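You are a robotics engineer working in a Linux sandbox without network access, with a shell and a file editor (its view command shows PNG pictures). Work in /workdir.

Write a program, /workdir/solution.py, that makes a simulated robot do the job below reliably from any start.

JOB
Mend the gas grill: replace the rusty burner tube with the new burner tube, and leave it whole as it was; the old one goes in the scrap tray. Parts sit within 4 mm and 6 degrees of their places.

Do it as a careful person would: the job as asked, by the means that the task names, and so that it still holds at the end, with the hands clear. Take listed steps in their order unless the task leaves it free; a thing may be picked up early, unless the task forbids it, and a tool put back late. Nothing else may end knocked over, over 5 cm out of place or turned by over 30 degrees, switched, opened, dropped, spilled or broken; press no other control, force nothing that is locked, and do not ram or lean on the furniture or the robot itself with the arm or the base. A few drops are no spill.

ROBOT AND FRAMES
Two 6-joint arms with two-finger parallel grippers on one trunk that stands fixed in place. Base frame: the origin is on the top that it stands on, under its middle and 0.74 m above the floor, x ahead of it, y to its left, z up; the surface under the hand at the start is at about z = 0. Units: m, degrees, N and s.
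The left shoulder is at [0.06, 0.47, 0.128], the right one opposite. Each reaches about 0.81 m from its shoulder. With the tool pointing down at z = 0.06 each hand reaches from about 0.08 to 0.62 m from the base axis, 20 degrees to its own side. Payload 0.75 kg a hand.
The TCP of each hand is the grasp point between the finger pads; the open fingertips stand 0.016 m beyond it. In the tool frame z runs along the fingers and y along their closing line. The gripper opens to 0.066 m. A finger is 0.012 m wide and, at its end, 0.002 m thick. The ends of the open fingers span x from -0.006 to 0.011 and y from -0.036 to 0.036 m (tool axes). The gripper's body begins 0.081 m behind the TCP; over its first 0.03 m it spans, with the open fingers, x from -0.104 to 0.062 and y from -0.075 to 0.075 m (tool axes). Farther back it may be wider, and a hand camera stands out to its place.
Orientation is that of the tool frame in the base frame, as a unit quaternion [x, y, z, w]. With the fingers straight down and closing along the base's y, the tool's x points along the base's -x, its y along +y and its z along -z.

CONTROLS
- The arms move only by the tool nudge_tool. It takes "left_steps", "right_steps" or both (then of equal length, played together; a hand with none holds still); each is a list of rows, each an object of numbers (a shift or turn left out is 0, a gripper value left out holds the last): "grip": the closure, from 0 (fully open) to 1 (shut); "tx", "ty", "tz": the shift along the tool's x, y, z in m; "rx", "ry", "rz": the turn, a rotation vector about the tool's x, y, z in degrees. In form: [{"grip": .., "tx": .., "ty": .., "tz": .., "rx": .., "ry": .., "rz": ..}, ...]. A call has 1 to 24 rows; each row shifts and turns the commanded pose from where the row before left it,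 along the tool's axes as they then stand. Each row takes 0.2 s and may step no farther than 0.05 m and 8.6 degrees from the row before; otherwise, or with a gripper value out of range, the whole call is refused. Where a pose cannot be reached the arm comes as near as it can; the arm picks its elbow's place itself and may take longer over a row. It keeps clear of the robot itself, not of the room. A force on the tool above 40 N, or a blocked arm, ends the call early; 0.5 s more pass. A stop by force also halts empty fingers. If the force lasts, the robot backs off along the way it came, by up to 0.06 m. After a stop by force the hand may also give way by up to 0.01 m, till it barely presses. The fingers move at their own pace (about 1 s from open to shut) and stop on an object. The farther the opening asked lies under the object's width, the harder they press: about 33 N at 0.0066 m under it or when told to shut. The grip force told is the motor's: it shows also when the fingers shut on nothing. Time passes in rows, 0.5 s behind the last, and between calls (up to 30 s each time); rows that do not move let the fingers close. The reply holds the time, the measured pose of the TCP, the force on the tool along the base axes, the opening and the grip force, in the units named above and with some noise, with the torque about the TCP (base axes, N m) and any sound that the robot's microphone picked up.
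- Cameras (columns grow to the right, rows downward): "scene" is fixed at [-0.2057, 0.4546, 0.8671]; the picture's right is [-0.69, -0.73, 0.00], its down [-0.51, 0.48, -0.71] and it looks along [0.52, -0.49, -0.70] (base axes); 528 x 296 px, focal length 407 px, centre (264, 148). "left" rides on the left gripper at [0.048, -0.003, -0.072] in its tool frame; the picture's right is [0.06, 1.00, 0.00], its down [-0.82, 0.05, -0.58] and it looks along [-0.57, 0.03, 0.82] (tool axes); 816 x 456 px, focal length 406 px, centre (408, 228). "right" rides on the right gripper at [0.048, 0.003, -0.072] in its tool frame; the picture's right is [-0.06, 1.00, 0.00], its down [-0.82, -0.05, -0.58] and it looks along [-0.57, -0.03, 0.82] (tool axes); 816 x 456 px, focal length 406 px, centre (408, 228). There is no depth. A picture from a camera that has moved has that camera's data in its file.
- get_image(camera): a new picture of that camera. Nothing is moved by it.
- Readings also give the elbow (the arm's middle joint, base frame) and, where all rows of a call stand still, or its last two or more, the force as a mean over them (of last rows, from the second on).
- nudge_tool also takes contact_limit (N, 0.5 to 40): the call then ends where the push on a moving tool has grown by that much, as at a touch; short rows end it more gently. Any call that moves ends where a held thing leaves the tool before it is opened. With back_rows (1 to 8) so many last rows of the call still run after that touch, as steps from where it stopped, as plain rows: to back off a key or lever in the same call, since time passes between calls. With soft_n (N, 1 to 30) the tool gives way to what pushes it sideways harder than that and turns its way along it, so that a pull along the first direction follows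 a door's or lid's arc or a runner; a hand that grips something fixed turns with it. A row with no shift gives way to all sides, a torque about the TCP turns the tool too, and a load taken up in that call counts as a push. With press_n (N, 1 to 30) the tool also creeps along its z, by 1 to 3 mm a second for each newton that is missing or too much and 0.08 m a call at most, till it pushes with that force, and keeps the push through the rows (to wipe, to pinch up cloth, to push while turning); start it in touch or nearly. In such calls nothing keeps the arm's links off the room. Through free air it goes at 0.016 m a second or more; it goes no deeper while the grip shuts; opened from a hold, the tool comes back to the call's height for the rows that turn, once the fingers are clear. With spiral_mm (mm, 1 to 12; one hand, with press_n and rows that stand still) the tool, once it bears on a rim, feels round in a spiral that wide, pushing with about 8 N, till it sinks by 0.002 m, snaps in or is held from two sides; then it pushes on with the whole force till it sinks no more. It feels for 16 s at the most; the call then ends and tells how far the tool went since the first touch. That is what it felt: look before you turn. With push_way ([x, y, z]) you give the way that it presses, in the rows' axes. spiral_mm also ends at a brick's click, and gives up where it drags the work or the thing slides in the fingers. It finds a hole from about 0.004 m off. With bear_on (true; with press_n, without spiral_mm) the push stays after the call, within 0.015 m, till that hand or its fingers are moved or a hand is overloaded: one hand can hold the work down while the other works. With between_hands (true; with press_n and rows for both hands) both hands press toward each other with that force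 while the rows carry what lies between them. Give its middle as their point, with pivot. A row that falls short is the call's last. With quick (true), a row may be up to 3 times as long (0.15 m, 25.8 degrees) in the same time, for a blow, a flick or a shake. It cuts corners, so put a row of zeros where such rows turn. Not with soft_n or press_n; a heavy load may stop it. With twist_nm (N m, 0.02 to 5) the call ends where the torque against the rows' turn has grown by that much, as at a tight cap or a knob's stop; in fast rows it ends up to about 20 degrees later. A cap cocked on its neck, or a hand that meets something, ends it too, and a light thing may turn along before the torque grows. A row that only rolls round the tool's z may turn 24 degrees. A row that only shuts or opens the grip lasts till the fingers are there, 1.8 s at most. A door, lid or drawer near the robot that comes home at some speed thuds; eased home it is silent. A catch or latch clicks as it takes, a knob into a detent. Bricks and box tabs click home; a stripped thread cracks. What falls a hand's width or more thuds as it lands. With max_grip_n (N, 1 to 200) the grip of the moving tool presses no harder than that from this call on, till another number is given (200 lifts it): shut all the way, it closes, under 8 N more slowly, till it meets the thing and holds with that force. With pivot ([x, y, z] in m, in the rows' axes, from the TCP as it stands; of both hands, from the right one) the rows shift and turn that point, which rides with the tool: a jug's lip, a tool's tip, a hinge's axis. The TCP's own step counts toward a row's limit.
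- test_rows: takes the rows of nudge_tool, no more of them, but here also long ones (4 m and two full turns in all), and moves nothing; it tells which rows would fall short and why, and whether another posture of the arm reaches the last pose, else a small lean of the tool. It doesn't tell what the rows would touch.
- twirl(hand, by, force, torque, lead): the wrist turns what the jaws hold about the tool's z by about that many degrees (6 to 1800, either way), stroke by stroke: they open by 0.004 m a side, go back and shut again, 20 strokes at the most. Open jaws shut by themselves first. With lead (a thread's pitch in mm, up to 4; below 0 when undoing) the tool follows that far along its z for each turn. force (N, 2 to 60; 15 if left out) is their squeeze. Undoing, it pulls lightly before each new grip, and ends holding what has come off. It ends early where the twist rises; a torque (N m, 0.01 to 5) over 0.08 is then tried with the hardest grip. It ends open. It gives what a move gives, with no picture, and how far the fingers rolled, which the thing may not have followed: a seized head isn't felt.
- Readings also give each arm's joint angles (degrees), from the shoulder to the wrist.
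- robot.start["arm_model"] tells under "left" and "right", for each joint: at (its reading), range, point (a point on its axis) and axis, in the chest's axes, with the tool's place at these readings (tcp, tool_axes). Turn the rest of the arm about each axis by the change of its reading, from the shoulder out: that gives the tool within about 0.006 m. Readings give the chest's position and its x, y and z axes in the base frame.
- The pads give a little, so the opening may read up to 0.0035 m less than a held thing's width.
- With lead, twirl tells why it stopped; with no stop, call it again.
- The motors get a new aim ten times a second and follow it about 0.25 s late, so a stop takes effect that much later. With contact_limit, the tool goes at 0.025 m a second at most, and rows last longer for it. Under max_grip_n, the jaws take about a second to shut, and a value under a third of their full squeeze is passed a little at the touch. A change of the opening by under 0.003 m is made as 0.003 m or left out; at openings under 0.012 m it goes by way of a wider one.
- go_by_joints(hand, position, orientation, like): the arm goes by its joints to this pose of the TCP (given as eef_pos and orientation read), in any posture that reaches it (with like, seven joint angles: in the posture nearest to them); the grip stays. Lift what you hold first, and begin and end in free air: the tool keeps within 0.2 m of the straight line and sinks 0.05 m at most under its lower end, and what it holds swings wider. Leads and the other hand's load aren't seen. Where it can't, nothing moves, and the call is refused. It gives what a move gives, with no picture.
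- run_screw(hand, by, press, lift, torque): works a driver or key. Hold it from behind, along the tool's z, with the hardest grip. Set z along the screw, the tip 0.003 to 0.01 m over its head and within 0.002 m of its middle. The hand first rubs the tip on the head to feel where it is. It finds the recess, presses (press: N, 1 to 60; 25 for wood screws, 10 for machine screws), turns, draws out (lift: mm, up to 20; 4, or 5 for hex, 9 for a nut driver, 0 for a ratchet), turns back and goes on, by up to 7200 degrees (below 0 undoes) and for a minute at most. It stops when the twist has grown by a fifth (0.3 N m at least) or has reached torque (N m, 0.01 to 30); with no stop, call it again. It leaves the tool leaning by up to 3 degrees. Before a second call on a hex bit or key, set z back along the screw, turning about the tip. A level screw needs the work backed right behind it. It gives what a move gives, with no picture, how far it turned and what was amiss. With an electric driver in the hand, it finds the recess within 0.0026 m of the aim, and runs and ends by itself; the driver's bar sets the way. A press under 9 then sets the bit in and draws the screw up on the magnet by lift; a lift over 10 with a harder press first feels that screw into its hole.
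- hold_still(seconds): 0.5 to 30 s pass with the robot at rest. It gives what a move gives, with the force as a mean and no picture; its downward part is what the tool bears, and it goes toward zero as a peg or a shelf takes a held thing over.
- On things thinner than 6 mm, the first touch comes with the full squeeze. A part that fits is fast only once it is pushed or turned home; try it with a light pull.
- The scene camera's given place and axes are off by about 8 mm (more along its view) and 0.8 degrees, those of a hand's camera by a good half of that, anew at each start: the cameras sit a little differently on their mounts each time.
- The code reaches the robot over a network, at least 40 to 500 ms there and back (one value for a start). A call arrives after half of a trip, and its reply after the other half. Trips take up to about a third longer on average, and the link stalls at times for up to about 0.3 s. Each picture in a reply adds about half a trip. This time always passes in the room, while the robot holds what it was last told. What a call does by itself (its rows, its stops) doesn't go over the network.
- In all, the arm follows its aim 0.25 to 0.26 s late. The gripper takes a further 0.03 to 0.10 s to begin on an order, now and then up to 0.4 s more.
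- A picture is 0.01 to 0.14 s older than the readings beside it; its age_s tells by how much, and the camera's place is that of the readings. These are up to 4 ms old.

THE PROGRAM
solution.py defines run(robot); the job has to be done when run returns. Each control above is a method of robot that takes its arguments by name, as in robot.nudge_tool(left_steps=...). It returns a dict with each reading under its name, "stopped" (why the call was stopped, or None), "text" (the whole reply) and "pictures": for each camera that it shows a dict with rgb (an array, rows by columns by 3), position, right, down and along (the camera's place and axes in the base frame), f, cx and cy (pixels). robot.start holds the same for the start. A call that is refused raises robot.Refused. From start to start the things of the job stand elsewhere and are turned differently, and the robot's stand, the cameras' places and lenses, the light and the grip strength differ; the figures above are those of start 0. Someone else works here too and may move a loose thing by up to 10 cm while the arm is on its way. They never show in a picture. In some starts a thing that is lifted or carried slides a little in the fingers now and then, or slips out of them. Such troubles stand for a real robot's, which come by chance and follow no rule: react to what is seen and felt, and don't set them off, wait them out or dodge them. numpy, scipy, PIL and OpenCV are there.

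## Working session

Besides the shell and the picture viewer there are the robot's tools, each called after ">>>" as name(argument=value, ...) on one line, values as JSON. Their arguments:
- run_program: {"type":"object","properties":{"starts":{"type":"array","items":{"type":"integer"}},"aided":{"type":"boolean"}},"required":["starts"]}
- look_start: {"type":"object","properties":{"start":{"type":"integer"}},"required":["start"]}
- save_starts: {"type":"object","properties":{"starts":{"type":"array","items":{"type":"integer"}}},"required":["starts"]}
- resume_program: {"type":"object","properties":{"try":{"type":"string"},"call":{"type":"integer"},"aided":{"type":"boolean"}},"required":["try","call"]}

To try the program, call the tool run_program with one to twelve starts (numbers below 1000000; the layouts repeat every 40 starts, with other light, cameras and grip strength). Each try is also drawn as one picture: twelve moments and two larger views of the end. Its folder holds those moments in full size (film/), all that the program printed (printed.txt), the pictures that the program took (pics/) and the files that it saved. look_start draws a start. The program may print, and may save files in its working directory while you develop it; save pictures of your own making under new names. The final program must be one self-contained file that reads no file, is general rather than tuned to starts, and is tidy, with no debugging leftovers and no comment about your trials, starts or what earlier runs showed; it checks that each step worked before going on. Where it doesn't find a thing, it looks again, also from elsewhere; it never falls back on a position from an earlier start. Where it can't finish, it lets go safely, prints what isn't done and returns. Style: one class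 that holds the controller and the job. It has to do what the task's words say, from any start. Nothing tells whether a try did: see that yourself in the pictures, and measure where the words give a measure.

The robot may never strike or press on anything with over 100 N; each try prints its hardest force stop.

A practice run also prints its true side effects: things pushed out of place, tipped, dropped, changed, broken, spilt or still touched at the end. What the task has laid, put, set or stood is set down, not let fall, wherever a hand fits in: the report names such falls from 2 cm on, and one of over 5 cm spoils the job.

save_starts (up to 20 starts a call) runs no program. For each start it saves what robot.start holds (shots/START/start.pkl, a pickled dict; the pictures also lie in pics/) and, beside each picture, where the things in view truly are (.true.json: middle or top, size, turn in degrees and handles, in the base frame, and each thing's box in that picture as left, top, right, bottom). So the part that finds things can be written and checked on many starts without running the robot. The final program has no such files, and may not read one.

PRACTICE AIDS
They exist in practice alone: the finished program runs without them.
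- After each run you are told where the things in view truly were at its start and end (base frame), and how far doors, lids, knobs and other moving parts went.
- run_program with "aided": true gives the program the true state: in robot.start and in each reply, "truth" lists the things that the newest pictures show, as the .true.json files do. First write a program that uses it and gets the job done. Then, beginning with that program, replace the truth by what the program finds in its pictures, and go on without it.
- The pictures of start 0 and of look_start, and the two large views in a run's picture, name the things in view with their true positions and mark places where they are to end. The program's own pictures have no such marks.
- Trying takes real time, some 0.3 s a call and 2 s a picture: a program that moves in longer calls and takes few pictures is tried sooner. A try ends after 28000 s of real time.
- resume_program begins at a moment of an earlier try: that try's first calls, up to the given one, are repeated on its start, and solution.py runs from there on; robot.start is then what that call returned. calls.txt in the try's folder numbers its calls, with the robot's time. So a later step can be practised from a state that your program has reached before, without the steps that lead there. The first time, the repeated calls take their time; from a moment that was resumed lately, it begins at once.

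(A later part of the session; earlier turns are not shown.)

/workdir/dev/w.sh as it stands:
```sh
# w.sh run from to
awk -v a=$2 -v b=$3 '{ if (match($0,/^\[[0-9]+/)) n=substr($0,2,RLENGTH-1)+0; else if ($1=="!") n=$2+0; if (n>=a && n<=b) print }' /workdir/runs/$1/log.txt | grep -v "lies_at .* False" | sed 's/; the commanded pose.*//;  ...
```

>>> run_program(starts=[120,121,122,123,124,125,126,127,128,129,130,131], aided=true)

```text
start 120: the program ran to its end; ended at 567 s after 284 calls; force stops 0; side effects: none; picture: runs/027_start120/film.png
truly, at the start (base frame, m): gas grill middle [0.329, 0.112, 0.064], turned -136.0 degrees; burner tube middle [0.405, 0.155, 0.058], turned -136.0 degrees; heat shield middle [0.402, 0.158, 0.088], turned -136.0 degrees; grill grate middle [0.402, 0.158, 0.116], turned -136.0 degrees; burner tube middle [0.338, -0.185, 0.013], turned 87.0 degrees; heat shield middle [0.282, 0.04, 0.088], turned -136.0 degrees; grill grate middle [0.282, 0.04, 0.116], turned -136.0 degrees; rusty burner tube middle [0.285, 0.038, 0.058], turned -136.0 degrees; leaflet middle [0.585, -0.489, 0.133], turned -82.0 degrees; scrap tray middle [0.267, -0.344, 0.014], turned -98.0 degrees
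truly, at the end (base frame, m): gas grill middle [0.329, 0.112, 0.064], turned -136.0 degrees; burner tube middle [0.405, 0.155, 0.058], turned -136.0 degrees; heat shield middle [0.402, 0.158, 0.088], turned -136.0 degrees; grill grate middle [0.402, 0.158, 0.116], turned -136.0 degrees; burner tube middle [0.284, 0.038, 0.058], turned -136.0 degrees; heat shield middle [0.282, 0.039, 0.088], turned -135.0 degrees; grill grate middle [0.282, 0.041, 0.116], turned -135.0 degrees; rusty burner tube middle [0.269, -0.339, 0.017], turned 83.0 degrees; scrap tray top [0.267, -0.344, 0.004], turned -98.0 degrees; scrap tray middle [0.267, -0.344, 0.014], turned -98.0 degrees; leaflet middle [0.585, -0.489, 0.133], turned -82.0 degrees
DONE calls 284 views 63 t 567.2 real 509 cpu 32 | 275:slide1

start 121: the program ran to its end; ended at 946 s after 456 calls; force stops 0; side effects: none; picture: runs/027_start121/film.png
truly, at the start (base frame, m): gas grill middle [0.228, 0.184, 0.064], turned -82.0 degrees; burner tube middle [0.238, 0.27, 0.058], turned -82.0 degrees; heat shield middle [0.234, 0.269, 0.088], turned -82.0 degrees; grill grate middle [0.234, 0.269, 0.116], turned -82.0 degrees; burner tube middle [0.193, -0.117, 0.013], turned -96.0 degrees; heat shield middle [0.258, 0.103, 0.088], turned -82.0 degrees; grill grate middle [0.258, 0.103, 0.116], turned -82.0 degrees; rusty burner tube middle [0.262, 0.104, 0.058], turned -82.0 degrees; scrap tray top [0.3, -0.285, 0.004], turned -90.0 degrees; scrap tray middle [0.3, -0.285, 0.014], turned -90.0 degrees
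truly, at the end (base frame, m): gas grill middle [0.228, 0.184, 0.064], turned -82.0 degrees; burner tube middle [0.238, 0.27, 0.058], turned -82.0 degrees; heat shield middle [0.234, 0.269, 0.088], turned -82.0 degrees; grill grate middle [0.234, 0.269, 0.116], turned -82.0 degrees; burner tube middle [0.263, 0.103, 0.058], turned -82.0 degrees; heat shield middle [0.259, 0.102, 0.088], turned -81.0 degrees; grill grate middle [0.258, 0.102, 0.116], turned -82.0 degrees; rusty burner tube middle [0.299, -0.283, 0.017], turned -90.0 degrees; scrap tray top [0.3, -0.285, 0.004], turned -90.0 degrees; scrap tray middle [0.3, -0.285, 0.014], turned -90.0 degrees; leaflet middle [0.615, -0.297, 0.133], turned -100.0 degrees
DONE calls 456 views 101 t 945.7 real 904 cpu 74 | 385:blind gra, 388:blind gra, 388:slide6, 388:noseat gra, 390:retreat gra, 393:blind gra, 396:blind gra, 447:slide2

start 122: the program ran to its end; ended at 879 s after 414 calls; force stops 0; side effects: none; picture: runs/027_start122/film.png
truly, at the start (base frame, m): gas grill middle [0.355, 0.182, 0.064], turned -85.0 degrees; burner tube middle [0.37, 0.267, 0.058], turned -85.0 degrees; heat shield middle [0.366, 0.267, 0.088], turned -85.0 degrees; grill grate middle [0.366, 0.267, 0.116], turned -85.0 degrees; burner tube middle [0.305, -0.112, 0.013], turned -76.0 degrees; heat shield middle [0.38, 0.1, 0.088], turned -85.0 degrees; grill grate middle [0.38, 0.1, 0.116], turned -85.0 degrees; rusty burner tube middle [0.384, 0.1, 0.058], turned -85.0 degrees; scrap tray top [0.35, -0.285, 0.004], turned -90.0 degrees; scrap tray middle [0.35, -0.285, 0.014], turned -90.0 degrees
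truly, at the end (base frame, m): gas grill middle [0.355, 0.182, 0.064], turned -85.0 degrees; burner tube middle [0.37, 0.267, 0.058], turned -85.0 degrees; heat shield middle [0.366, 0.267, 0.088], turned -85.0 degrees; grill grate middle [0.366, 0.267, 0.116], turned -85.0 degrees; burner tube middle [0.385, 0.099, 0.058], turned -85.0 degrees; heat shield middle [0.381, 0.1, 0.088], turned -85.0 degrees; grill grate middle [0.381, 0.101, 0.116], turned -85.0 degrees; rusty burner tube middle [0.347, -0.281, 0.017], turned -89.0 degrees; scrap tray top [0.35, -0.285, 0.004], turned -90.0 degrees; scrap tray middle [0.35, -0.285, 0.014], turned -90.0 degrees
DONE calls 414 views 91 t 878.5 real 838 cpu 65 | !102:stopped in row 13 (left , 248:moved new, 405:slide2

start 123: the program ran to its end; ended at 581 s after 283 calls; force stops 0; side effects: none; picture: runs/027_start123/film.png
truly, at the start (base frame, m): gas grill middle [0.227, 0.067, 0.064], turned -89.0 degrees; burner tube middle [0.248, 0.151, 0.058], turned -89.0 degrees; heat shield middle [0.244, 0.151, 0.088], turned -89.0 degrees; grill grate middle [0.244, 0.151, 0.116], turned -89.0 degrees; burner tube middle [0.505, -0.117, 0.013], turned 39.0 degrees; heat shield middle [0.247, -0.017, 0.088], turned -89.0 degrees; grill grate middle [0.247, -0.017, 0.116], turned -89.0 degrees; rusty burner tube middle [0.251, -0.017, 0.058], turned -89.0 degrees; scrap tray top [0.351, -0.357, 0.004], turned 99.0 degrees; scrap tray middle [0.351, -0.357, 0.014], turned 99.0 degrees
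truly, at the end (base frame, m): gas grill middle [0.227, 0.067, 0.064], turned -89.0 degrees; burner tube middle [0.248, 0.151, 0.058], turned -89.0 degrees; heat shield middle [0.244, 0.151, 0.088], turned -89.0 degrees; grill grate middle [0.244, 0.151, 0.116], turned -89.0 degrees; burner tube middle [0.252, -0.016, 0.058], turned -89.0 degrees; heat shield middle [0.248, -0.016, 0.088], turned -89.0 degrees; grill grate middle [0.245, -0.015, 0.116], turned -89.0 degrees; rusty burner tube middle [0.349, -0.357, 0.017], turned -80.0 degrees; scrap tray top [0.351, -0.357, 0.004], turned 99.0 degrees; scrap tray middle [0.351, -0.357, 0.014], turned 99.0 degrees; leaflet middle [0.624, -0.461, 0.133], turned -91.0 degrees
DONE calls 283 views 67 t 580.7 real 509 cpu 37 | 274:slide5

start 124: the program ran to its end; ended at 386 s after 186 calls; force stops 0; side effects: none; picture: runs/027_start124/film.png
truly, at the start (base frame, m): gas grill middle [0.382, 0.055, 0.064], turned -67.0 degrees; burner tube middle [0.37, 0.141, 0.058], turned -67.0 degrees; heat shield middle [0.366, 0.139, 0.088], turned -67.0 degrees; grill grate middle [0.366, 0.139, 0.116], turned -67.0 degrees; burner tube middle [0.409, -0.239, 0.013], turned 80.0 degrees; heat shield middle [0.432, -0.015, 0.088], turned -67.0 degrees; grill grate middle [0.432, -0.015, 0.116], turned -67.0 degrees; rusty burner tube middle [0.436, -0.014, 0.058], turned -67.0 degrees; scrap tray top [0.35, -0.435, 0.004], turned -90.0 degrees; scrap tray middle [0.35, -0.435, 0.014], turned -90.0 degrees
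truly, at the end (base frame, m): gas grill middle [0.382, 0.055, 0.064], turned -67.0 degrees; burner tube middle [0.37, 0.141, 0.058], turned -67.0 degrees; heat shield middle [0.366, 0.139, 0.088], turned -67.0 degrees; grill grate middle [0.366, 0.139, 0.116], turned -67.0 degrees; burner tube middle [0.409, -0.239, 0.013], turned 80.0 degrees; heat shield middle [0.166, -0.202, 0.013], turned -16.0 degrees; grill grate middle [0.459, 0.47, 0.009], turned 0.0 degrees; rusty burner tube middle [0.436, -0.012, 0.051], turned 113.0 degrees; scrap tray top [0.35, -0.435, 0.004], turned -90.0 degrees; scrap tray middle [0.35, -0.435, 0.014], turned -90.0 degrees; leaflet middle [0.638, -0.428, 0.133], turned -91.0 degrees
FAIL Stuck('the rusty tube is nowhere to be seen') calls 186 views 48 t 385.5 real 369 cpu 55 | !144:stopped in row 13 (right, 149:unseen rus, 152:unseen rus, 155:unseen rus, 158:unseen rus, 161:unseen rus, 164:unseen rus, 167:unseen rus, 170:unseen rus, 175:unseen rus, 178:unseen rus, 181:unseen rus, 184:unseen rus

start 125: the program ran to its end; ended at 773 s after 385 calls; force stops 0; side effects: none; picture: runs/027_start125/film.png
truly, at the start (base frame, m): gas grill middle [0.355, 0.163, 0.064], turned -47.0 degrees; burner tube middle [0.314, 0.24, 0.058], turned -47.0 degrees; heat shield middle [0.311, 0.237, 0.088], turned -47.0 degrees; grill grate middle [0.311, 0.237, 0.116], turned -47.0 degrees; burner tube middle [0.365, -0.171, 0.013], turned -82.0 degrees; heat shield middle [0.425, 0.114, 0.088], turned -47.0 degrees; grill grate middle [0.425, 0.114, 0.116], turned -47.0 degrees; rusty burner tube middle [0.428, 0.116, 0.058], turned -47.0 degrees; scrap tray top [0.35, -0.335, 0.004], turned -90.0 degrees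; scrap tray middle [0.35, -0.335, 0.014], turned -90.0 degrees
truly, at the end (base frame, m): gas grill middle [0.355, 0.163, 0.064], turned -47.0 degrees; heat shield middle [0.311, 0.237, 0.088], turned -47.0 degrees; grill grate middle [0.311, 0.237, 0.116], turned -47.0 degrees; burner tube middle [0.427, 0.116, 0.058], turned -47.0 degrees; heat shield middle [0.424, 0.115, 0.088], turned -47.0 degrees; grill grate middle [0.424, 0.113, 0.116], turned -47.0 degrees; rusty burner tube middle [0.343, -0.331, 0.017], turned -89.0 degrees; scrap tray top [0.35, -0.335, 0.004], turned -90.0 degrees; scrap tray middle [0.35, -0.335, 0.014], turned -90.0 degrees; leaflet middle [0.659, -0.414, 0.133], turned -84.0 degrees
DONE calls 385 views 83 t 773.1 real 738 cpu 55 | !105:stopped in row 8 (left h, 247:unseen new, 376:slide1

start 126: the program ran to its end; ended at 581 s after 312 calls; force stops 0; side effects: none; picture: runs/027_start126/film.png
truly, at the start (base frame, m): gas grill middle [0.274, 0.021, 0.064], turned -115.0 degrees; burner tube middle [0.329, 0.088, 0.058], turned -115.0 degrees; heat shield middle [0.325, 0.09, 0.088], turned -115.0 degrees; grill grate middle [0.325, 0.09, 0.116], turned -115.0 degrees; burner tube middle [0.41, -0.292, 0.013], turned 88.0 degrees; heat shield middle [0.255, -0.063, 0.088], turned -115.0 degrees; grill grate middle [0.255, -0.063, 0.116], turned -115.0 degrees; rusty burner tube middle [0.259, -0.064, 0.058], turned -115.0 degrees; scrap tray top [0.35, -0.385, 0.004], turned -90.0 degrees; scrap tray middle [0.35, -0.385, 0.014], turned -90.0 degrees
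truly, at the end (base frame, m): gas grill middle [0.274, 0.021, 0.064], turned -115.0 degrees; burner tube middle [0.329, 0.088, 0.058], turned -115.0 degrees; heat shield middle [0.325, 0.09, 0.088], turned -115.0 degrees; grill grate middle [0.325, 0.09, 0.116], turned -115.0 degrees; burner tube middle [0.259, -0.064, 0.058], turned -115.0 degrees; heat shield middle [0.254, -0.063, 0.088], turned -115.0 degrees; grill grate middle [0.254, -0.06, 0.116], turned -115.0 degrees; rusty burner tube middle [0.351, -0.382, 0.017], turned -90.0 degrees; scrap tray top [0.35, -0.385, 0.004], turned -90.0 degrees; scrap tray middle [0.35, -0.385, 0.014], turned -90.0 degrees
DONE calls 312 views 73 t 580.9 real 573 cpu 39 | !172:stopped in row 8 (right , 303:slide7

start 127: the program ran to its end; ended at 915 s after 416 calls; force stops 0; side effects: none; picture: runs/027_start127/film.png
truly, at the start (base frame, m): gas grill middle [0.388, 0.238, 0.064], turned -43.0 degrees; burner tube middle [0.341, 0.311, 0.058], turned -43.0 degrees; heat shield middle [0.338, 0.309, 0.088], turned -43.0 degrees; grill grate middle [0.338, 0.308, 0.116], turned -43.0 degrees; burner tube middle [0.302, -0.114, 0.013], turned 113.0 degrees; heat shield middle [0.462, 0.195, 0.088], turned -43.0 degrees; grill grate middle [0.462, 0.195, 0.116], turned -43.0 degrees; rusty burner tube middle [0.465, 0.198, 0.058], turned -43.0 degrees; scrap tray top [0.35, -0.285, 0.004], turned -90.0 degrees; scrap tray middle [0.35, -0.285, 0.014], turned -90.0 degrees
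truly, at the end (base frame, m): gas grill middle [0.388, 0.238, 0.064], turned -43.0 degrees; burner tube middle [0.341, 0.311, 0.058], turned -43.0 degrees; heat shield middle [0.338, 0.309, 0.088], turned -43.0 degrees; grill grate middle [0.338, 0.308, 0.116], turned -43.0 degrees; burner tube middle [0.465, 0.198, 0.058], turned -42.0 degrees; heat shield middle [0.195, 0.049, 0.013], turned 45.0 degrees; grill grate middle [0.441, 0.576, 0.009], turned 90.0 degrees; rusty burner tube middle [0.075, 0.256, 0.012], turned 99.0 degrees; scrap tray top [0.35, -0.285, 0.004], turned -90.0 degrees; scrap tray middle [0.35, -0.285, 0.014], turned -90.0 degrees
FAIL Stuck('the rusty tube is nowhere to be seen') calls 416 views 94 t 914.8 real 840 cpu 106 | !171:stopped in row 18 (right, 213:moved new, !268:stopped in row 12 (left , 293:retreat new, !370:stopped in row 13 (left , 375:unseen rus, 379:unseen rus, 382:unseen rus, 386:unseen rus, 391:unseen rus, 394:unseen rus, 397:unseen rus, 400:unseen rus, 405:unseen rus, 408:unseen rus, 411:unseen rus, 414:unseen rus

start 128: the program ran to its end; ended at 654 s after 291 calls; force stops 0; side effects: none; picture: runs/027_start128/film.png
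truly, at the start (base frame, m): gas grill middle [0.426, 0.098, 0.064], turned -126.0 degrees; burner tube middle [0.493, 0.153, 0.058], turned -126.0 degrees; heat shield middle [0.49, 0.155, 0.088], turned -126.0 degrees; grill grate middle [0.49, 0.155, 0.116], turned -126.0 degrees; burner tube middle [0.336, -0.248, 0.013], turned 88.0 degrees; heat shield middle [0.391, 0.019, 0.088], turned -126.0 degrees; grill grate middle [0.391, 0.019, 0.116], turned -126.0 degrees; rusty burner tube middle [0.394, 0.017, 0.058], turned -126.0 degrees; scrap tray top [0.293, -0.35, 0.004], turned -93.0 degrees; scrap tray middle [0.293, -0.35, 0.014], turned -93.0 degrees
truly, at the end (base frame, m): gas grill middle [0.426, 0.098, 0.064], turned -126.0 degrees; burner tube middle [0.493, 0.153, 0.058], turned -126.0 degrees; heat shield middle [0.49, 0.155, 0.088], turned -126.0 degrees; grill grate middle [0.49, 0.155, 0.116], turned -126.0 degrees; burner tube middle [0.394, 0.018, 0.058], turned -126.0 degrees; heat shield middle [0.391, 0.017, 0.088], turned -126.0 degrees; grill grate middle [0.391, 0.019, 0.116], turned -126.0 degrees; rusty burner tube middle [0.292, -0.348, 0.017], turned -93.0 degrees; scrap tray top [0.293, -0.35, 0.004], turned -93.0 degrees; scrap tray middle [0.293, -0.35, 0.014], turned -93.0 degrees
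DONE calls 291 views 63 t 653.7 real 559 cpu 32 | 282:slide1

start 129: the program ran to its end; ended at 412 s after 184 calls; force stops 0; side effects: gg burner old was dropped, not set down; picture: runs/027_start129/film.png
truly, at the start (base frame, m): gas grill middle [0.262, 0.074, 0.064], turned -86.0 degrees; burner tube middle [0.278, 0.16, 0.058], turned -86.0 degrees; heat shield middle [0.274, 0.159, 0.088], turned -86.0 degrees; grill grate middle [0.274, 0.159, 0.116], turned -86.0 degrees; burner tube middle [0.298, -0.182, 0.013], turned -94.0 degrees; heat shield middle [0.286, -0.008, 0.088], turned -86.0 degrees; grill grate middle [0.286, -0.008, 0.116], turned -86.0 degrees; rusty burner tube middle [0.29, -0.008, 0.058], turned -86.0 degrees; scrap tray top [0.35, -0.285, 0.004], turned -90.0 degrees; scrap tray middle [0.35, -0.285, 0.014], turned -90.0 degrees; leaflet middle [0.618, -0.274, 0.133], turned -86.0 degrees
truly, at the end (base frame, m): gas grill middle [0.262, 0.074, 0.064], turned -86.0 degrees; burner tube middle [0.278, 0.16, 0.058], turned -86.0 degrees; heat shield middle [0.274, 0.159, 0.088], turned -86.0 degrees; grill grate middle [0.274, 0.159, 0.116], turned -86.0 degrees; burner tube middle [0.297, -0.195, 0.013], turned -98.0 degrees; heat shield middle [0.373, -0.447, 0.013], turned -105.0 degrees; grill grate middle [0.435, 0.515, 0.009], turned 0.0 degrees; rusty burner tube middle [0.29, -0.168, 0.012], turned 82.0 degrees; scrap tray top [0.35, -0.285, 0.004], turned -90.0 degrees; scrap tray middle [0.35, -0.285, 0.014], turned -90.0 degrees; leaflet middle [0.618, -0.274, 0.133], turned -86.0 degrees
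FAIL Stuck('the rusty tube is nowhere to be seen') calls 184 views 47 t 411.4 real 368 cpu 43 | !142:stopped in row 11 (right, 147:unseen rus, 150:unseen rus, 153:unseen rus, 157:unseen rus, 160:unseen rus, 163:unseen rus, 166:unseen rus, 169:unseen rus, 173:unseen rus, 176:unseen rus, 179:unseen rus, 182:unseen rus

start 130: the program ran to its end; ended at 869 s after 462 calls; force stops 0; side effects: none; picture: runs/027_start130/film.png
truly, at the start (base frame, m): gas grill middle [0.386, 0.194, 0.064], turned -130.0 degrees; burner tube middle [0.457, 0.244, 0.058], turned -130.0 degrees; heat shield middle [0.454, 0.247, 0.088], turned -130.0 degrees; grill grate middle [0.454, 0.247, 0.116], turned -130.0 degrees; burner tube middle [0.275, -0.138, 0.013], turned 69.0 degrees; heat shield middle [0.347, 0.117, 0.088], turned -130.0 degrees; grill grate middle [0.347, 0.117, 0.116], turned -130.0 degrees; rusty burner tube middle [0.35, 0.115, 0.058], turned -130.0 degrees; scrap tray top [0.25, -0.285, 0.004], turned -90.0 degrees; scrap tray middle [0.25, -0.285, 0.014], turned -90.0 degrees; leaflet middle [0.563, -0.327, 0.133], turned -96.0 degrees
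truly, at the end (base frame, m): gas grill middle [0.386, 0.194, 0.064], turned -130.0 degrees; burner tube middle [0.457, 0.244, 0.058], turned -130.0 degrees; heat shield middle [0.454, 0.247, 0.088], turned -130.0 degrees; grill grate middle [0.454, 0.247, 0.116], turned -130.0 degrees; burner tube middle [0.35, 0.116, 0.058], turned -129.0 degrees; heat shield middle [0.345, 0.119, 0.088], turned -130.0 degrees; grill grate middle [0.346, 0.117, 0.116], turned -129.0 degrees; rusty burner tube middle [0.249, -0.282, 0.017], turned 90.0 degrees; scrap tray top [0.25, -0.285, 0.004], turned -90.0 degrees; scrap tray middle [0.25, -0.285, 0.014], turned -90.0 degrees; leaflet middle [0.563, -0.327, 0.133], turned -96.0 degrees
DONE calls 462 views 106 t 869.0 real 912 cpu 70 | 208:noseat new, 210:retreat new, 453:slide12

start 131: the program ran to its end; ended at 707 s after 362 calls; force stops 0; side effects: none; picture: runs/027_start131/film.png
truly, at the start (base frame, m): gas grill middle [0.282, 0.123, 0.064], turned -95.0 degrees; burner tube middle [0.311, 0.205, 0.058], turned -95.0 degrees; heat shield middle [0.307, 0.206, 0.088], turned -95.0 degrees; grill grate middle [0.307, 0.206, 0.116], turned -95.0 degrees; burner tube middle [0.219, -0.202, 0.013], turned 92.0 degrees; heat shield middle [0.294, 0.038, 0.088], turned -95.0 degrees; grill grate middle [0.294, 0.038, 0.116], turned -95.0 degrees; rusty burner tube middle [0.298, 0.038, 0.058], turned -95.0 degrees; scrap tray top [0.35, -0.385, 0.004], turned -90.0 degrees; scrap tray middle [0.35, -0.385, 0.014], turned -90.0 degrees
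truly, at the end (base frame, m): gas grill middle [0.282, 0.123, 0.064], turned -95.0 degrees; burner tube middle [0.311, 0.205, 0.058], turned -95.0 degrees; heat shield middle [0.307, 0.206, 0.088], turned -95.0 degrees; grill grate middle [0.307, 0.206, 0.116], turned -95.0 degrees; burner tube middle [0.297, 0.038, 0.058], turned -95.0 degrees; heat shield middle [0.294, 0.039, 0.088], turned -95.0 degrees; grill grate middle [0.295, 0.037, 0.116], turned -95.0 degrees; rusty burner tube middle [0.351, -0.382, 0.017], turned -90.0 degrees; scrap tray top [0.35, -0.385, 0.004], turned -90.0 degrees; scrap tray middle [0.35, -0.385, 0.014], turned -90.0 degrees; leaflet middle [0.645, -0.449, 0.133], turned -80.0 degrees
DONE calls 362 views 80 t 707.0 real 694 cpu 52 | 173:moved new, 178:moved new, 281:retreat gra, !313:stopped in row 9 (left h, 353:slide2
```

```bash
cd /workdir/dev && bash w.sh 027_start124 128 156 220 ; echo; bash w.sh 027_start129 122 152 220 | grep -v settle; echo;  bash w.sh 027_start127 150 180 220 | grep -v settle; bash w.sh 027_start127 355 380 220 | grep -v settle
```

```text
[130 v32] recognise heat shield True 0.86/67 (0.164 -0.204 0.000 yaw -15 tilt 0.5) [-0.5 -1.2 -0.7 0.2 -0.2 0.1] TRUE err [-2.2 -1.9 0. ] yaw 1 tilt 0
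[130 v32] lies_at heat shield table True 
[130 v32] PLAN rusty tube tray -> tray right 1.5 (+90 p18 r0 y0) (0.348 -0.432 0.004 yaw -89 tilt 0.0)
[130 v32] PLAN rusty tube tray -> tray right 1.5 (+90 p18 r0 y0) (0.348 -0.432 0.004 yaw -89 tilt 0.0)
[134 v33] recognise rusty tube True 0.90/138 (0.430 -0.010 0.047 yaw -66 tilt 0.5) [-0.8 -1. 0.8 -0.4 0.2 0.1] TRUE err [-6.2 3.7 1.8] yaw 1 tilt 0
[137 v34] recognise rusty tube True 0.94/174 (0.431 -0.010 0.046 yaw -66 tilt 0.5) [ 0.4 0.9 -0.8 0.2 0.2 -0.1] TRUE err [-5.3 3.6 1.1] yaw 1 tilt 0
[139 v34] settle 2 [0.4 1.1 0.7] 0.19
[140 v34] settle 1 [ 0. -0.5 0.9] 0.20
[141 v34] grip True 0.94/174 op 0.0207
[142 v35] in hand 0.77/137 op 0.0207 slide [ 0.4 0. 4.3 -0.1 -0.3 -0. ] skew 0.0 at [ 0.5 -0.4 0.2 -0. 0.2 0. ] F [-0.8 -0.7 0.8] TRUE err [-5.2 2.7 1.2] yaw 1 tilt 0
 ! 144 nudge_tool stopped in row 13 (right hand): the held thing left the tool
[145 v35] touch miss(grill axes) [0.2 0.4 1.5] [ 0.1 -0. -0.1] F [ 0.9 -2.1 -1.5]
[149 v36] recognise rusty tube False 0.39/59 
[152 v37] recognise rusty tube False 0.38/107 
[155 v38] recognise rusty tube False 0.37/105 

[123 v30] recognise heat shield True 0.92/88 (0.375 -0.447 -0.001 yaw -105 tilt 0.3) [ 1.7 -0.2 -1.1 -0.3 -0.4 -0.1] TRUE err [ 1.6 0.5 -0.6] yaw -0 tilt 0
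[123 v30] lies_at heat shield table True 
[123 v30] PLAN rusty tube tray -> tray right 0.5 (+90 p14 r3 y-0) (0.349 -0.285 0.004 yaw -90 tilt 0.0)
[123 v30] PLAN rusty tube tray -> tray right 0.5 (+90 p14 r3 y-0) (0.349 -0.285 0.004 yaw -90 tilt 0.0)
[127 v31] recognise rusty tube True 0.91/156 (0.289 -0.008 0.046 yaw -86 tilt 0.3) [ 0.8 -0.8 -0.2 -0.3 0.1 0.1] TRUE err [-0.7 0.3 0.8] yaw -0 tilt 0
[130 v32] recognise rusty tube True 0.94/173 (0.289 -0.008 0.045 yaw -86 tilt 0.2) [-0. 0.3 -0.8 0.1 -0.2 0. ] TRUE err [-0.5 0.4 0.1] yaw -0 tilt 0
[134 v32] grip True 0.94/173 op 0.0212
[135 v33] in hand 0.88/156 op 0.0212 slide [ 0.1 -0.4 1.4 0. 0.1 0.3] skew 0.0 at [ 0.7 -0.6 -0.9 -0.1 0.2 0.1] F [-0.7 0.3 6.5] TRUE err [-0.6 0.4 0.1] yaw -0 tilt 0
[138 v34] in hand 0.86/150 op 0.0207 slide [ 0.9 -0.4 0.5 -0.2 -3.9 0.4] skew 2.1 at [ 0.7 -3.9 96.5 -0.6 -4.3 -0.2] F [ 0.3 0.5 -3.2] TRUE err [-0.1 0. 0.5] yaw -0 tilt 5
 ! 142 nudge_tool stopped in row 11 (right hand): the held thing left the tool
[143 v34] touch miss(grill axes) [-0.1 0. -0. ] [ 0. 0. -0.] F [ 0. 0.2 -1.3]
[147 v35] recognise rusty tube False 0.40/50 
[150 v36] recognise rusty tube False 0.34/97 

[150 v36] touch miss(grill axes) [0.3 0.1 0.3] [-0.2 -0.1 0. ] F [-1. 0.2 -1.8]
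[154 v37] recognise rusty tube True 0.94/91 (0.073 0.201 -0.000 yaw -90 tilt 0.1) [ 0.8 -1.7 0.4 0.2 -0.2 -0.1] TRUE err [-4.4 1.5 -0.5] yaw 1 tilt 0
[154 v37] lies_at rusty tube table True 
[154 v37] PLAN new tube seat -> table right 5.2 (-90 p14 r0 y0) (0.330 -0.070 0.000 yaw 180 tilt 0.0)
[161 v38] recognise new tube True 0.97/126 (0.294 -0.117 -0.001 yaw 114 tilt 0.6) [-0.8 1. 4.5 0.5 0.5 0.1] TRUE err [-7.6 -3.4 -0.6] yaw 1 tilt 0
[164 v39] recognise new tube True 0.96/178 (0.295 -0.117 0.000 yaw 113 tilt 0.4) [-0.3 -0.4 1. 0.1 0.2 -0.1] TRUE err [-7.1 -3.4 0.3] yaw 0 tilt 0
[168 v39] grip True 0.96/178 op 0.0208
[169 v40] in hand 0.92/177 op 0.0208 slide [ 0.2 -0.1 1.4 0. 0.5 -0.1] skew 0.0 at (0.295 -0.118 0.001 yaw 113 tilt 0.5) F [0. 0. 4.4] TRUE err [-7.2 -2.7 0.8] yaw 0 tilt 0
 ! 171 nudge_tool stopped in row 18 (right hand): the held thing left the tool
[172 v40] touch miss(grill axes) [0.2 0.1 0.4] [-0.1 -0.1 -0. ] F [ 0.1 0.4 -0.5]
[176 v41] recognise new tube True 0.98/96 (0.280 -0.121 -0.000 yaw 113 tilt 0.3) [ 2.4 14.8 -1.4 -0.3 -0.6 -0.7] TRUE err [-7.7 -2.5 -0.5] yaw -0 tilt 0
[176 v41] PLAN new tube seat -> table right 5.1 (-90 p7 r0 y0) (0.330 -0.070 0.000 yaw 165 tilt 0.0)
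[179 v42] recognise new tube True 0.98/147 (0.280 -0.121 -0.000 yaw 113 tilt 0.5) [ 0.3 -0. -0. 0. -0.2 0. ] TRUE err [-7.8 -2.3 -0.5] yaw -0 tilt 0
[355 v78] recognise new tube True 0.75/131 (0.460 0.200 0.046 yaw -42 tilt 0.2) [ 0.4 -0.7 0.5 -0.6 1.4 -0.1] TRUE err [-4.7 1.6 1.1] yaw -0 tilt 0
[355 v78] lies_at new tube seat True [ 1. 0.9 -0.4 -0.3 1. 0. ]
[355 v78] PLAN rusty tube tray -> table left 5.9 (-90 p28 r6 y0) (0.330 -0.085 0.000 yaw -15 tilt 0.0)
[360 v79] recognise rusty tube True 0.96/68 (0.073 0.200 -0.000 yaw -90 tilt 0.2) [ 0.4 0.1 0. -0.1 -0.1 0.1] TRUE err [-4.3 1.2 -0.5] yaw 1 tilt 0
[363 v80] recognise rusty tube True 0.89/145 (0.073 0.200 -0.001 yaw -90 tilt 0.3) [ 0. -0.2 -0.2 0.2 0.4 0. ] TRUE err [-4.5 1. -0.7] yaw 1 tilt 0
[367 v80] grip True 0.89/145 op 0.0212
[368 v81] in hand 0.82/115 op 0.0212 slide [-0.1 1.6 1.3 0.5 -1.8 -0.7] skew 0.4 at (0.072 0.205 -0.000 yaw -90 tilt 0.9) F [1.5 6. 9.4] TRUE err [-5. 0.7 -0.3] yaw 1 tilt 1
 ! 370 nudge_tool stopped in row 13 (left hand): the held thing left the tool
[371 v81] touch miss(grill axes) [ 0.4 -0.3 1.2] [-0.1 0.1 -0.1] F [-1.3 0.5 -0.5]
[375 v82] recognise rusty tube False 0.37/17 
[379 v83] recognise rusty tube False 0.35/99 
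```

```bash
cd /workdir; wc -l src/*.py; cat src/00_head.py src/10_vision.py
```

```text
  133 src/00_head.py
  259 src/10_vision.py
  291 src/20_models.py
  212 src/25_plan.py
  259 src/30_control.py
  113 src/35_find.py
  104 src/40_choose.py
  271 src/45_job.py
    8 src/50_run.py
 1650 total
"""Replace the rusty burner tube of a gas grill with two arms and their hand cameras.

Poses are 4 x 4 matrices in the base frame, lengths are metres, angles are degrees.
"""
from contextlib import suppress
from itertools import product
from types import SimpleNamespace

import cv2
import numpy as np
from numpy.linalg import inv, norm
from scipy.optimize import least_squares
from scipy.spatial.transform import Rotation


# ---------------------------------------------------------------- geometry

def shift(x=0.0, y=0.0, z=0.0):
    """A translation; the arguments may be arrays."""
    x, y, z = np.broadcast_arrays(x, y, z)
    pose = np.tile(np.eye(4), x.shape + (1, 1))
    pose[..., :3, 3] = np.stack([x, y, z], -1)
    return pose


def turn(axis, angle):
    """A rotation about "x", "y" or "z"; the angle may be an array."""
    angle = np.radians(angle)
    i, j = {"x": (1, 2), "y": (2, 0), "z": (0, 1)}[axis]
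    pose = np.tile(np.eye(4), np.shape(angle) + (1, 1))
    pose[..., i, i] = pose[..., j, j] = np.cos(angle)
    pose[..., j, i] = np.sin(angle)
    pose[..., i, j] = -np.sin(angle)
    return pose


def from_vector(v):
    """The pose with translation v[:3] and rotation vector v[3:] in radians."""
    pose = shift(*v[:3])
    pose[:3, :3] = cv2.Rodrigues(np.array(v[3:], float))[0]
    return pose


def to_vector(pose):
    return np.r_[pose[:3, 3], Rotation.from_matrix(pose[:3, :3]).as_rotvec()]


def apply(pose, points):
    return points @ np.swapaxes(pose[..., :3, :3], -1, -2) + pose[..., None, :3, 3]


def gap(a, b):
    """Distance and angle between two poses."""
    v = to_vector(inv(a) @ b)
    return norm(v[:3]), np.degrees(norm(v[3:]))


def yaw_of(pose):
    return np.degrees(np.arctan2(pose[1, 0], pose[0, 0]))


def tilt_of(pose):
    return np.degrees(np.arccos(np.clip(pose[2, 2], -1, 1)))


def flat(x, y, yaw, z=0.0):
    return shift(x, y, z) @ turn("z", yaw)


def flattened(pose):
    """The pose laid flat on the table."""
    return flat(*pose[:2, 3], yaw_of(pose))


def raised(pose, dz):
    return shift(z=dz) @ pose


def pointing_down(yaw, pitch=0.0, roll=0.0):
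    """Tool axes that face the direction yaw; pitch swings the fingertips forward."""
    return turn("z", yaw) @ turn("y", -pitch) @ turn("x", roll) @ turn("y", 180)


# ---------------------------------------------------------------- the arms

SIDES = {"left": 1, "right": -1}
SHOULDER = np.array([0.06, 0.47, 0.128])
UPPER_ARM = (0.05955, 0.3)
FOREARM = 0.3
WRIST_TO_TCP = 0.2
JOINT_LOW = np.array([-170, -100, 24.5, -120, 12, -170])
JOINT_HIGH = np.array([170, 67, 165, 120, 123, 170])
USUAL_PLAY = np.array([0.18, 0.8, 0.38, 0.13, 0.14, 0.12])
FULL_OPENING = 0.066


def make_arm(name):
    """An arm: offset is how far its joints truly stand from their readings, eye its camera's mount."""
    return SimpleNamespace(
        name=name, side=SIDES[name], shoulder=SHOULDER * (1, SIDES[name], 1), offset=np.zeros(6),
        stated_eye=None, eye=None, lead=np.zeros(6), play=USUAL_PLAY.copy(),
        doubt=np.array([np.diag([play, 0.3 * play]) ** 2 for play in USUAL_PLAY]))


def forward(arm, q):
    """Pose of the TCP for joint angles q[..., 6]."""
    q = np.moveaxis(np.asarray(q, float), -1, 0)
    return (shift(*arm.shoulder) @ turn("z", -q[0]) @ turn("y", q[1])
            @ shift(UPPER_ARM[0], 0, UPPER_ARM[1]) @ turn("y", q[2]) @ shift(z=FOREARM)
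            @ turn("z", -q[3]) @ turn("y", q[4]) @ turn("z", -q[5]) @ shift(z=WRIST_TO_TCP))


def inverse(arm, pose):
    """Elbow-up joint angles for TCP poses; out of reach, the elbow comes out straight."""
    wrist = pose[..., :3, 3] - WRIST_TO_TCP * pose[..., :3, 2] - arm.shoulder
    waist = -np.arctan2(wrist[..., 1], wrist[..., 0])
    upper, crank = np.hypot(*UPPER_ARM), np.arctan2(*UPPER_ARM)
    bend = np.arccos(np.clip(((wrist ** 2).sum(-1) - upper ** 2 - FOREARM ** 2)
                             / (2 * upper * FOREARM), -1, 1))
    lean = (np.arctan2(np.hypot(wrist[..., 0], wrist[..., 1]), wrist[..., 2])
            - np.arctan2(FOREARM * np.sin(bend), upper + FOREARM * np.cos(bend)))
    m = turn("y", -np.degrees(lean + bend)) @ turn("z", np.degrees(waist)) @ pose
    return np.degrees(np.stack([
        waist, lean - crank, bend + crank, -np.arctan2(m[..., 1, 2], m[..., 0, 2]),
        np.arccos(np.clip(m[..., 2, 2], -1, 1)), -np.arctan2(m[..., 2, 1], -m[..., 2, 0])], -1))


def read_pose(reply, arm):
    pose = shift(*reply[arm.name + "_eef_pos"])
    pose[:3, :3] = Rotation.from_quat(reply[arm.name + "_orientation"]).as_matrix()
    return pose


# ---------------------------------------------------------------- seeing edges

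GREY, RED, YELLOW, EITHER, STEEL, RUST = range(6)
POINT, TANGENT, BRIGHT, FACING = (slice(i, i + 3) for i in (0, 3, 6, 9))
RADIUS, CHANNEL = 12, 13


def edge(a, b, bright, count, channel=GREY, radius=0.0, facing=(0, 0, 0)):
    """Samples of a straight edge; bright points to the side with more of the channel.

    With a radius it is one flank of a bright round bar whose axis runs from a to b.
    With facing, it shows only to a camera on that side.
    """
    a, b = np.array(a, float), np.array(b, float)
    points = a + np.outer((np.arange(count) + 0.5) / count, b - a)
    rest = np.r_[(b - a) / norm(b - a), bright, facing, radius, channel]
    return np.c_[points, np.tile(rest, (count, 1))]


def bar(a, b, radius, count, channel=GREY):
    return np.vstack([edge(a, b, (0, 0, 0), count, channel, s * radius) for s in (-1, 1)])


def spot(centre, u, v, count):
    """Samples round a dark ellipse with the half axes u and v."""
    angles = np.arange(count) * 2 * np.pi / count
    rays = np.outer(np.cos(angles), u) + np.outer(np.sin(angles), v)
    sides = np.outer(-np.sin(angles), u) + np.outer(np.cos(angles), v)
    normal = np.cross(u, v)
    return np.vstack([edge(centre + ray - side, centre + ray + side, ray, 1,
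                           facing=normal / norm(normal)) for ray, side in zip(rays, sides)])


def moved(model, pose):
    model = model.copy()
    model[:, POINT] = apply(pose, model[:, POINT])
    for column in (TANGENT, BRIGHT, FACING):
        model[:, column] = model[:, column] @ pose[:3, :3].T
    return model


def gradients(rgb, blur):
    """For grey, red and yellow, the gradient of a measure that hardly depends on the light."""
    r, g, b = np.moveaxis(cv2.GaussianBlur(rgb.astype(np.float32), (0, 0), blur), -1, 0)
    grey = (r + g + b) / 3
    channels = (60 * np.log(grey + 25), 120 * (r - (g + b) / 2) / (grey + 60),
                100 * ((r + g) / 2 - b) / (grey + 60))
    return [np.dstack([cv2.Sobel(c, cv2.CV_32F, 1, 0), cv2.Sobel(c, cv2.CV_32F, 0, 1)]) / 8
            for c in channels]


def make_view(picture):
    axes = Rotation.from_matrix(np.c_[picture["right"], picture["down"], picture["along"]])
    pose = shift(*picture["position"])
    pose[:3, :3] = axes.as_matrix()
    rgb = np.ascontiguousarray(picture["rgb"])
    return SimpleNamespace(rgb=rgb, pose=pose, f=picture["f"], slopes=gradients(rgb, 0.6),
                           centre=np.array([picture["cx"], picture["cy"]]) - 0.5,
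                           hidden=np.zeros(rgb.shape[:2], np.uint8), tint=np.ones(3))


def pixels(view, points):
    """Where points in the camera's frame show in its picture."""
    depth = points[..., 2:]
    return np.where(depth > 0.015, view.f * points[..., :2] / np.maximum(depth, 0.015)
                    + view.centre, -1000.0)


def sample(image, uv, outside=0, mode=cv2.INTER_LINEAR):
    return cv2.remap(image, uv.astype(np.float32), None, mode, borderValue=outside)


def hide(view, points, margin=4):
    """Mark the convex outline of points in the base frame as hidden from the view."""
    points = apply(inv(view.pose), points)
    points[:, 2] = np.maximum(points[:, 2], 0.016)
    outline = cv2.convexHull(pixels(view, points).astype(np.int32))
    cv2.fillConvexPoly(view.hidden, outline, 1)
    cv2.polylines(view.hidden, [outline], True, 1, 2 * margin)


def outline_in(view, model, pose):
    """Points in the camera's frame, their normals in the picture and whether they face it."""
    model = moved(model, inv(view.pose) @ pose)
    points, radius = model[:, POINT], model[:, RADIUS]
    across = np.cross(model[:, TANGENT], points)
    across /= norm(across, axis=1, keepdims=True) + 1e-12
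    side = np.where(radius != 0, -np.sign(radius), np.sign((across * model[:, BRIGHT]).sum(1)))
    normals = across[:, :2] / (norm(across[:, :2], axis=1, keepdims=True) + 1e-12)
    facing = -(model[:, FACING] * points).sum(1) / norm(points, axis=1)
    shows = (facing > 0.3) | ~model[:, FACING].any(1)
    return points + across * radius[:, None], normals * side[:, None], shows


def match_edges(view, model, pose, reach):
    """Look along each sample's normal, reach pixels either way, for the edge it stands for."""
    points, normals, shows = outline_in(view, model, pose)
    uv = pixels(view, points)
    steps = np.arange(-reach - 0.5, reach + 0.6, 0.5)
    rays = uv[:, None] + normals[:, None] * steps[:, None]
    strength = np.zeros(rays.shape[:2])
    for channel in np.unique(model[:, CHANNEL]).astype(int):
        rows = model[:, CHANNEL] == channel
        nx, ny = normals[rows].T[:, :, None]
        for source in ((GREY, RED) if channel == EITHER else (channel,)):
            gx, gy = np.moveaxis(sample(view.slopes[source], rays[rows], 0, cv2.INTER_CUBIC), -1, 0)
            along = np.abs(gx * nx + gy * ny) if channel == EITHER else gx * nx + gy * ny
            strength[rows] += np.maximum(along - np.abs(gx * ny - gy * nx), 0)
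    hidden = sample(view.hidden, rays, 1, cv2.INTER_NEAREST) > 0
    strength[hidden] = 0
    before, here, after = strength[:, :-2], strength[:, 1:-1], strength[:, 2:]
    peaks = (here >= before) & (here > after) & (here > 1.5)
    merit = peaks * np.sqrt(here) * np.exp(-0.85 * (steps[1:-1] / reach) ** 2)
    best = np.arange(len(uv)), merit.argmax(1)
    curve = np.minimum(before[best] - 2 * here[best] + after[best], -1e-6)
    offset = steps[1:-1][best[1]] + 0.25 * (before[best] - after[best]) / curve
    shows &= ~hidden[:, len(steps) // 2]
    return uv + normals * offset[:, None], normals, shows & (merit[best] > 0), shows


def fit(view, model, pose, frame, sigma, reaches, start=np.zeros(6)):
    """Move the model onto the picture's edges.

    The pose may change by about sigma (metres, degrees) along and round the axes of frame.
    """
    sigma = np.r_[sigma[:3], np.radians(sigma[3:])]
    v, local = start * sigma, inv(frame) @ pose
    hits, shows = np.zeros(0), np.zeros(1)
    for reach in reaches:
        found, normals, good, shows = match_edges(view, model, frame @ from_vector(v) @ local, reach)
        if good.sum() < 6:
            hits = np.zeros(0)
            break
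        found, normals, used = found[good], normals[good], model[good]
        scale = max(0.8, reach / 4)
        axes = inv(view.pose) @ frame
        for _ in range(3):
            points = outline_in(view, used, frame @ from_vector(v) @ local)[0]
            miss = ((pixels(view, points) - found) * normals).sum(1)
            pull = np.c_[normals, -(normals * points[:, :2]).sum(1) / points[:, 2]]
            pull = (pull * view.f / points[:, 2:]) @ axes[:3, :3]
            slope = np.c_[pull, np.cross(apply(inv(axes), points) - v[:3], pull)]
            weight = 1 / (1 + (miss / scale) ** 2) / (2 * scale) ** 2
            normal = (slope.T * weight) @ slope + np.diag(sigma ** -2)
            v = v - np.linalg.solve(normal, (slope.T * weight) @ miss + v / sigma ** 2)
        hits = np.exp(-0.5 * (miss / 1.2) ** 2)
    return SimpleNamespace(pose=frame @ from_vector(v) @ local, hits=hits.sum(),
                           share=hits.sum() / max(shows.sum(), 20),
                           merit=hits.sum() - 0.3 * shows.sum() - 0.5 * norm(v / sigma) ** 2)


def best_fit(view, model, pose, frame, sigma, reaches, tries):
    """The best of several fits, begun from scattered poses."""
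    starts = np.random.default_rng(0).normal(size=(tries, 6)) * (np.arange(tries) > 0)[:, None]
    return max((fit(view, model, pose, frame, sigma, reaches, s) for s in starts),
               key=lambda result: result.merit)


def top_view(view, centre, half, z, cell):
    """The picture drawn onto the level z round centre, and which cells it really shows."""
    ticks = np.arange(-round(half / cell), round(half / cell) + 1) * cell
    x, y = np.meshgrid(centre[0] + ticks, centre[1] + ticks)
    uv = pixels(view, apply(inv(view.pose), np.dstack([x, y, np.full_like(x, z)])))
    distance = norm(view.pose[:3, 3] - (centre[0], centre[1], z))
    smooth = cv2.GaussianBlur(view.rgb, (0, 0), max(0.3, 0.35 * cell * view.f / distance))
    return sample(smooth, uv), sample(view.hidden, uv, 1, cv2.INTER_NEAREST) == 0


def is_rust(view, rgb):
    r, g, b = np.moveaxis((rgb + 8.0) / view.tint, -1, 0)
    return (r > 1.3 * g) & (r < 2.4 * g) & (g > 1.1 * b) & (g < 1.8 * b) & (rgb.min(-1) < 180)


def is_yellow(view, rgb):
    r, g, b = np.moveaxis((rgb + 8.0) / view.tint, -1, 0)
    return (g > 1.5 * b) & (r < 1.6 * g)


def stripes(view, rgb, channel, normal, cell):
    """How much each cell of a top view lies on a stripe of steel or rust as wide as a tube."""
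    levels = np.log((rgb + 8.0) / view.tint)
    tone = is_rust(view, rgb) if channel == RUST else 2 * levels.min(-1) - levels.max(-1)
    tone = cv2.GaussianBlur(tone.astype(np.float32), (0, 0), 0.004 / cell)
    step = np.round(normal * 0.024 / cell).astype(int)
    rise = np.maximum(tone - np.maximum(np.roll(tone, step, (1, 0)), np.roll(tone, -step, (1, 0))), 0)
    return rise / (rise + 0.15) - 0.2


def borders(slopes, channel, normal, slack):
    """How much each cell of a top view lies within slack cells of an edge with that normal."""
    (nx, ny), total = normal, 0
    for source in ((GREY, RED) if channel == EITHER else (channel,)):
        gx, gy = np.moveaxis(slopes[source], -1, 0)
        along = np.abs(gx * nx + gy * ny) if channel == EITHER else gx * nx + gy * ny
        total = total + np.maximum(along - 1.5 * np.abs(gx * ny - gy * nx), 0)
    total = cv2.dilate((total / (total + 3)).astype(np.float32), np.ones((2 * slack + 1,) * 2))
    return total - cv2.blur(total, (15, 15)) / 2 - 0.1


def scan(view, model, z, centre, half, yaws, count, cell=0.002, slack=1):
    """Slide and turn a model that rests at height z over a square; return its best poses."""
    model = moved(model, shift(z=z))
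    level = np.median(model[:, 2])
    size = round(half / cell)
    side, pad = 2 * size + 1, round((norm(model[:, :2], axis=1).max() + 0.06) / cell)
    rgb, shown = top_view(view, centre, (size + pad) * cell, level, cell)
    shown = cv2.erode(shown.astype(np.uint8), np.ones((2 * slack + 3,) * 2)).astype(np.float32)
    slopes, responses = gradients(rgb, 0.5), {}

    def response(channel, octant):
        if (channel, octant) not in responses:
            normal = np.array([np.cos(octant * np.pi / 8), np.sin(octant * np.pi / 8)])
            responses[channel, octant] = shown * (
                stripes(view, rgb, channel, normal, cell) if channel in (STEEL, RUST)
                else borders(slopes, channel, normal, slack))
        return responses[channel, octant]

    eye = view.pose[:3, 3]
    scores = np.zeros((len(yaws), side, side), np.float32)
    for score, yaw in zip(scores, yaws):
        points, normals, shows = outline_in(view, model, flat(*centre[:2], yaw))
        marks = []
        for ray in (points, points + 1e-4 * np.c_[-normals[:, 1], normals[:, 0], 0 * shows]):
            ray = ray @ view.pose[:3, :3].T
            marks.append(eye[:2] + ray[:, :2] * (level - eye[2]) / ray[:, 2:])
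        run = marks[1] - marks[0]
        octants = np.round(np.arctan2(run[:, 0], -run[:, 1]) * 8 / np.pi).astype(int) % 16
        cells = np.clip(np.round((marks[0] - centre[:2]) / cell).astype(int), -pad, pad) + pad
        for (i, j), octant, channel in zip(cells[shows], octants[shows], model[shows, CHANNEL]):
            score += response(int(channel), octant)[j:j + side, i:i + side]
    poses = []
    for _ in range(count):
        k, j, i = np.unravel_index(scores.argmax(), scores.shape)
        poses.append(flat(centre[0] + (i - size) * cell, centre[1] + (j - size) * cell, yaws[k], z))
        near = np.abs((np.asarray(yaws) - yaws[k] + 90) % 180 - 90) < 10
        scores[near, max(j - 5, 0):j + 6, max(i - 5, 0):i + 6] = -np.inf
    return poses


def reaches_for(view, pose, distance):
    """How many pixels to search, round by round, for something up to that far from pose."""
    first = np.clip(distance * view.f / norm(view.pose[:3, 3] - pose[:3, 3]), 5, 30)
    return [round(first), round(0.6 * first), max(round(0.3 * first), 3), 3, 2]


def colours_at(view, points):
    """The colours at those of the points, in the base frame, that the view shows."""
    uv = pixels(view, apply(inv(view.pose), points))[None]
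    return sample(view.rgb, uv)[sample(view.hidden, uv, 1, cv2.INTER_NEAREST) == 0]


def hide_fingers(view, opening):
    """Mark the fingers as hidden; they are grey, so their colour is the camera's tint."""
    for side in (-1, 1):
        hide(view, apply(view.tool, finger_hull(opening, side)))
    grey = view.rgb[cv2.erode(view.hidden, np.ones((25, 25))) > 0] + 8.0
    view.tint = np.median(grey / grey[:, 1:2], axis=0)
```

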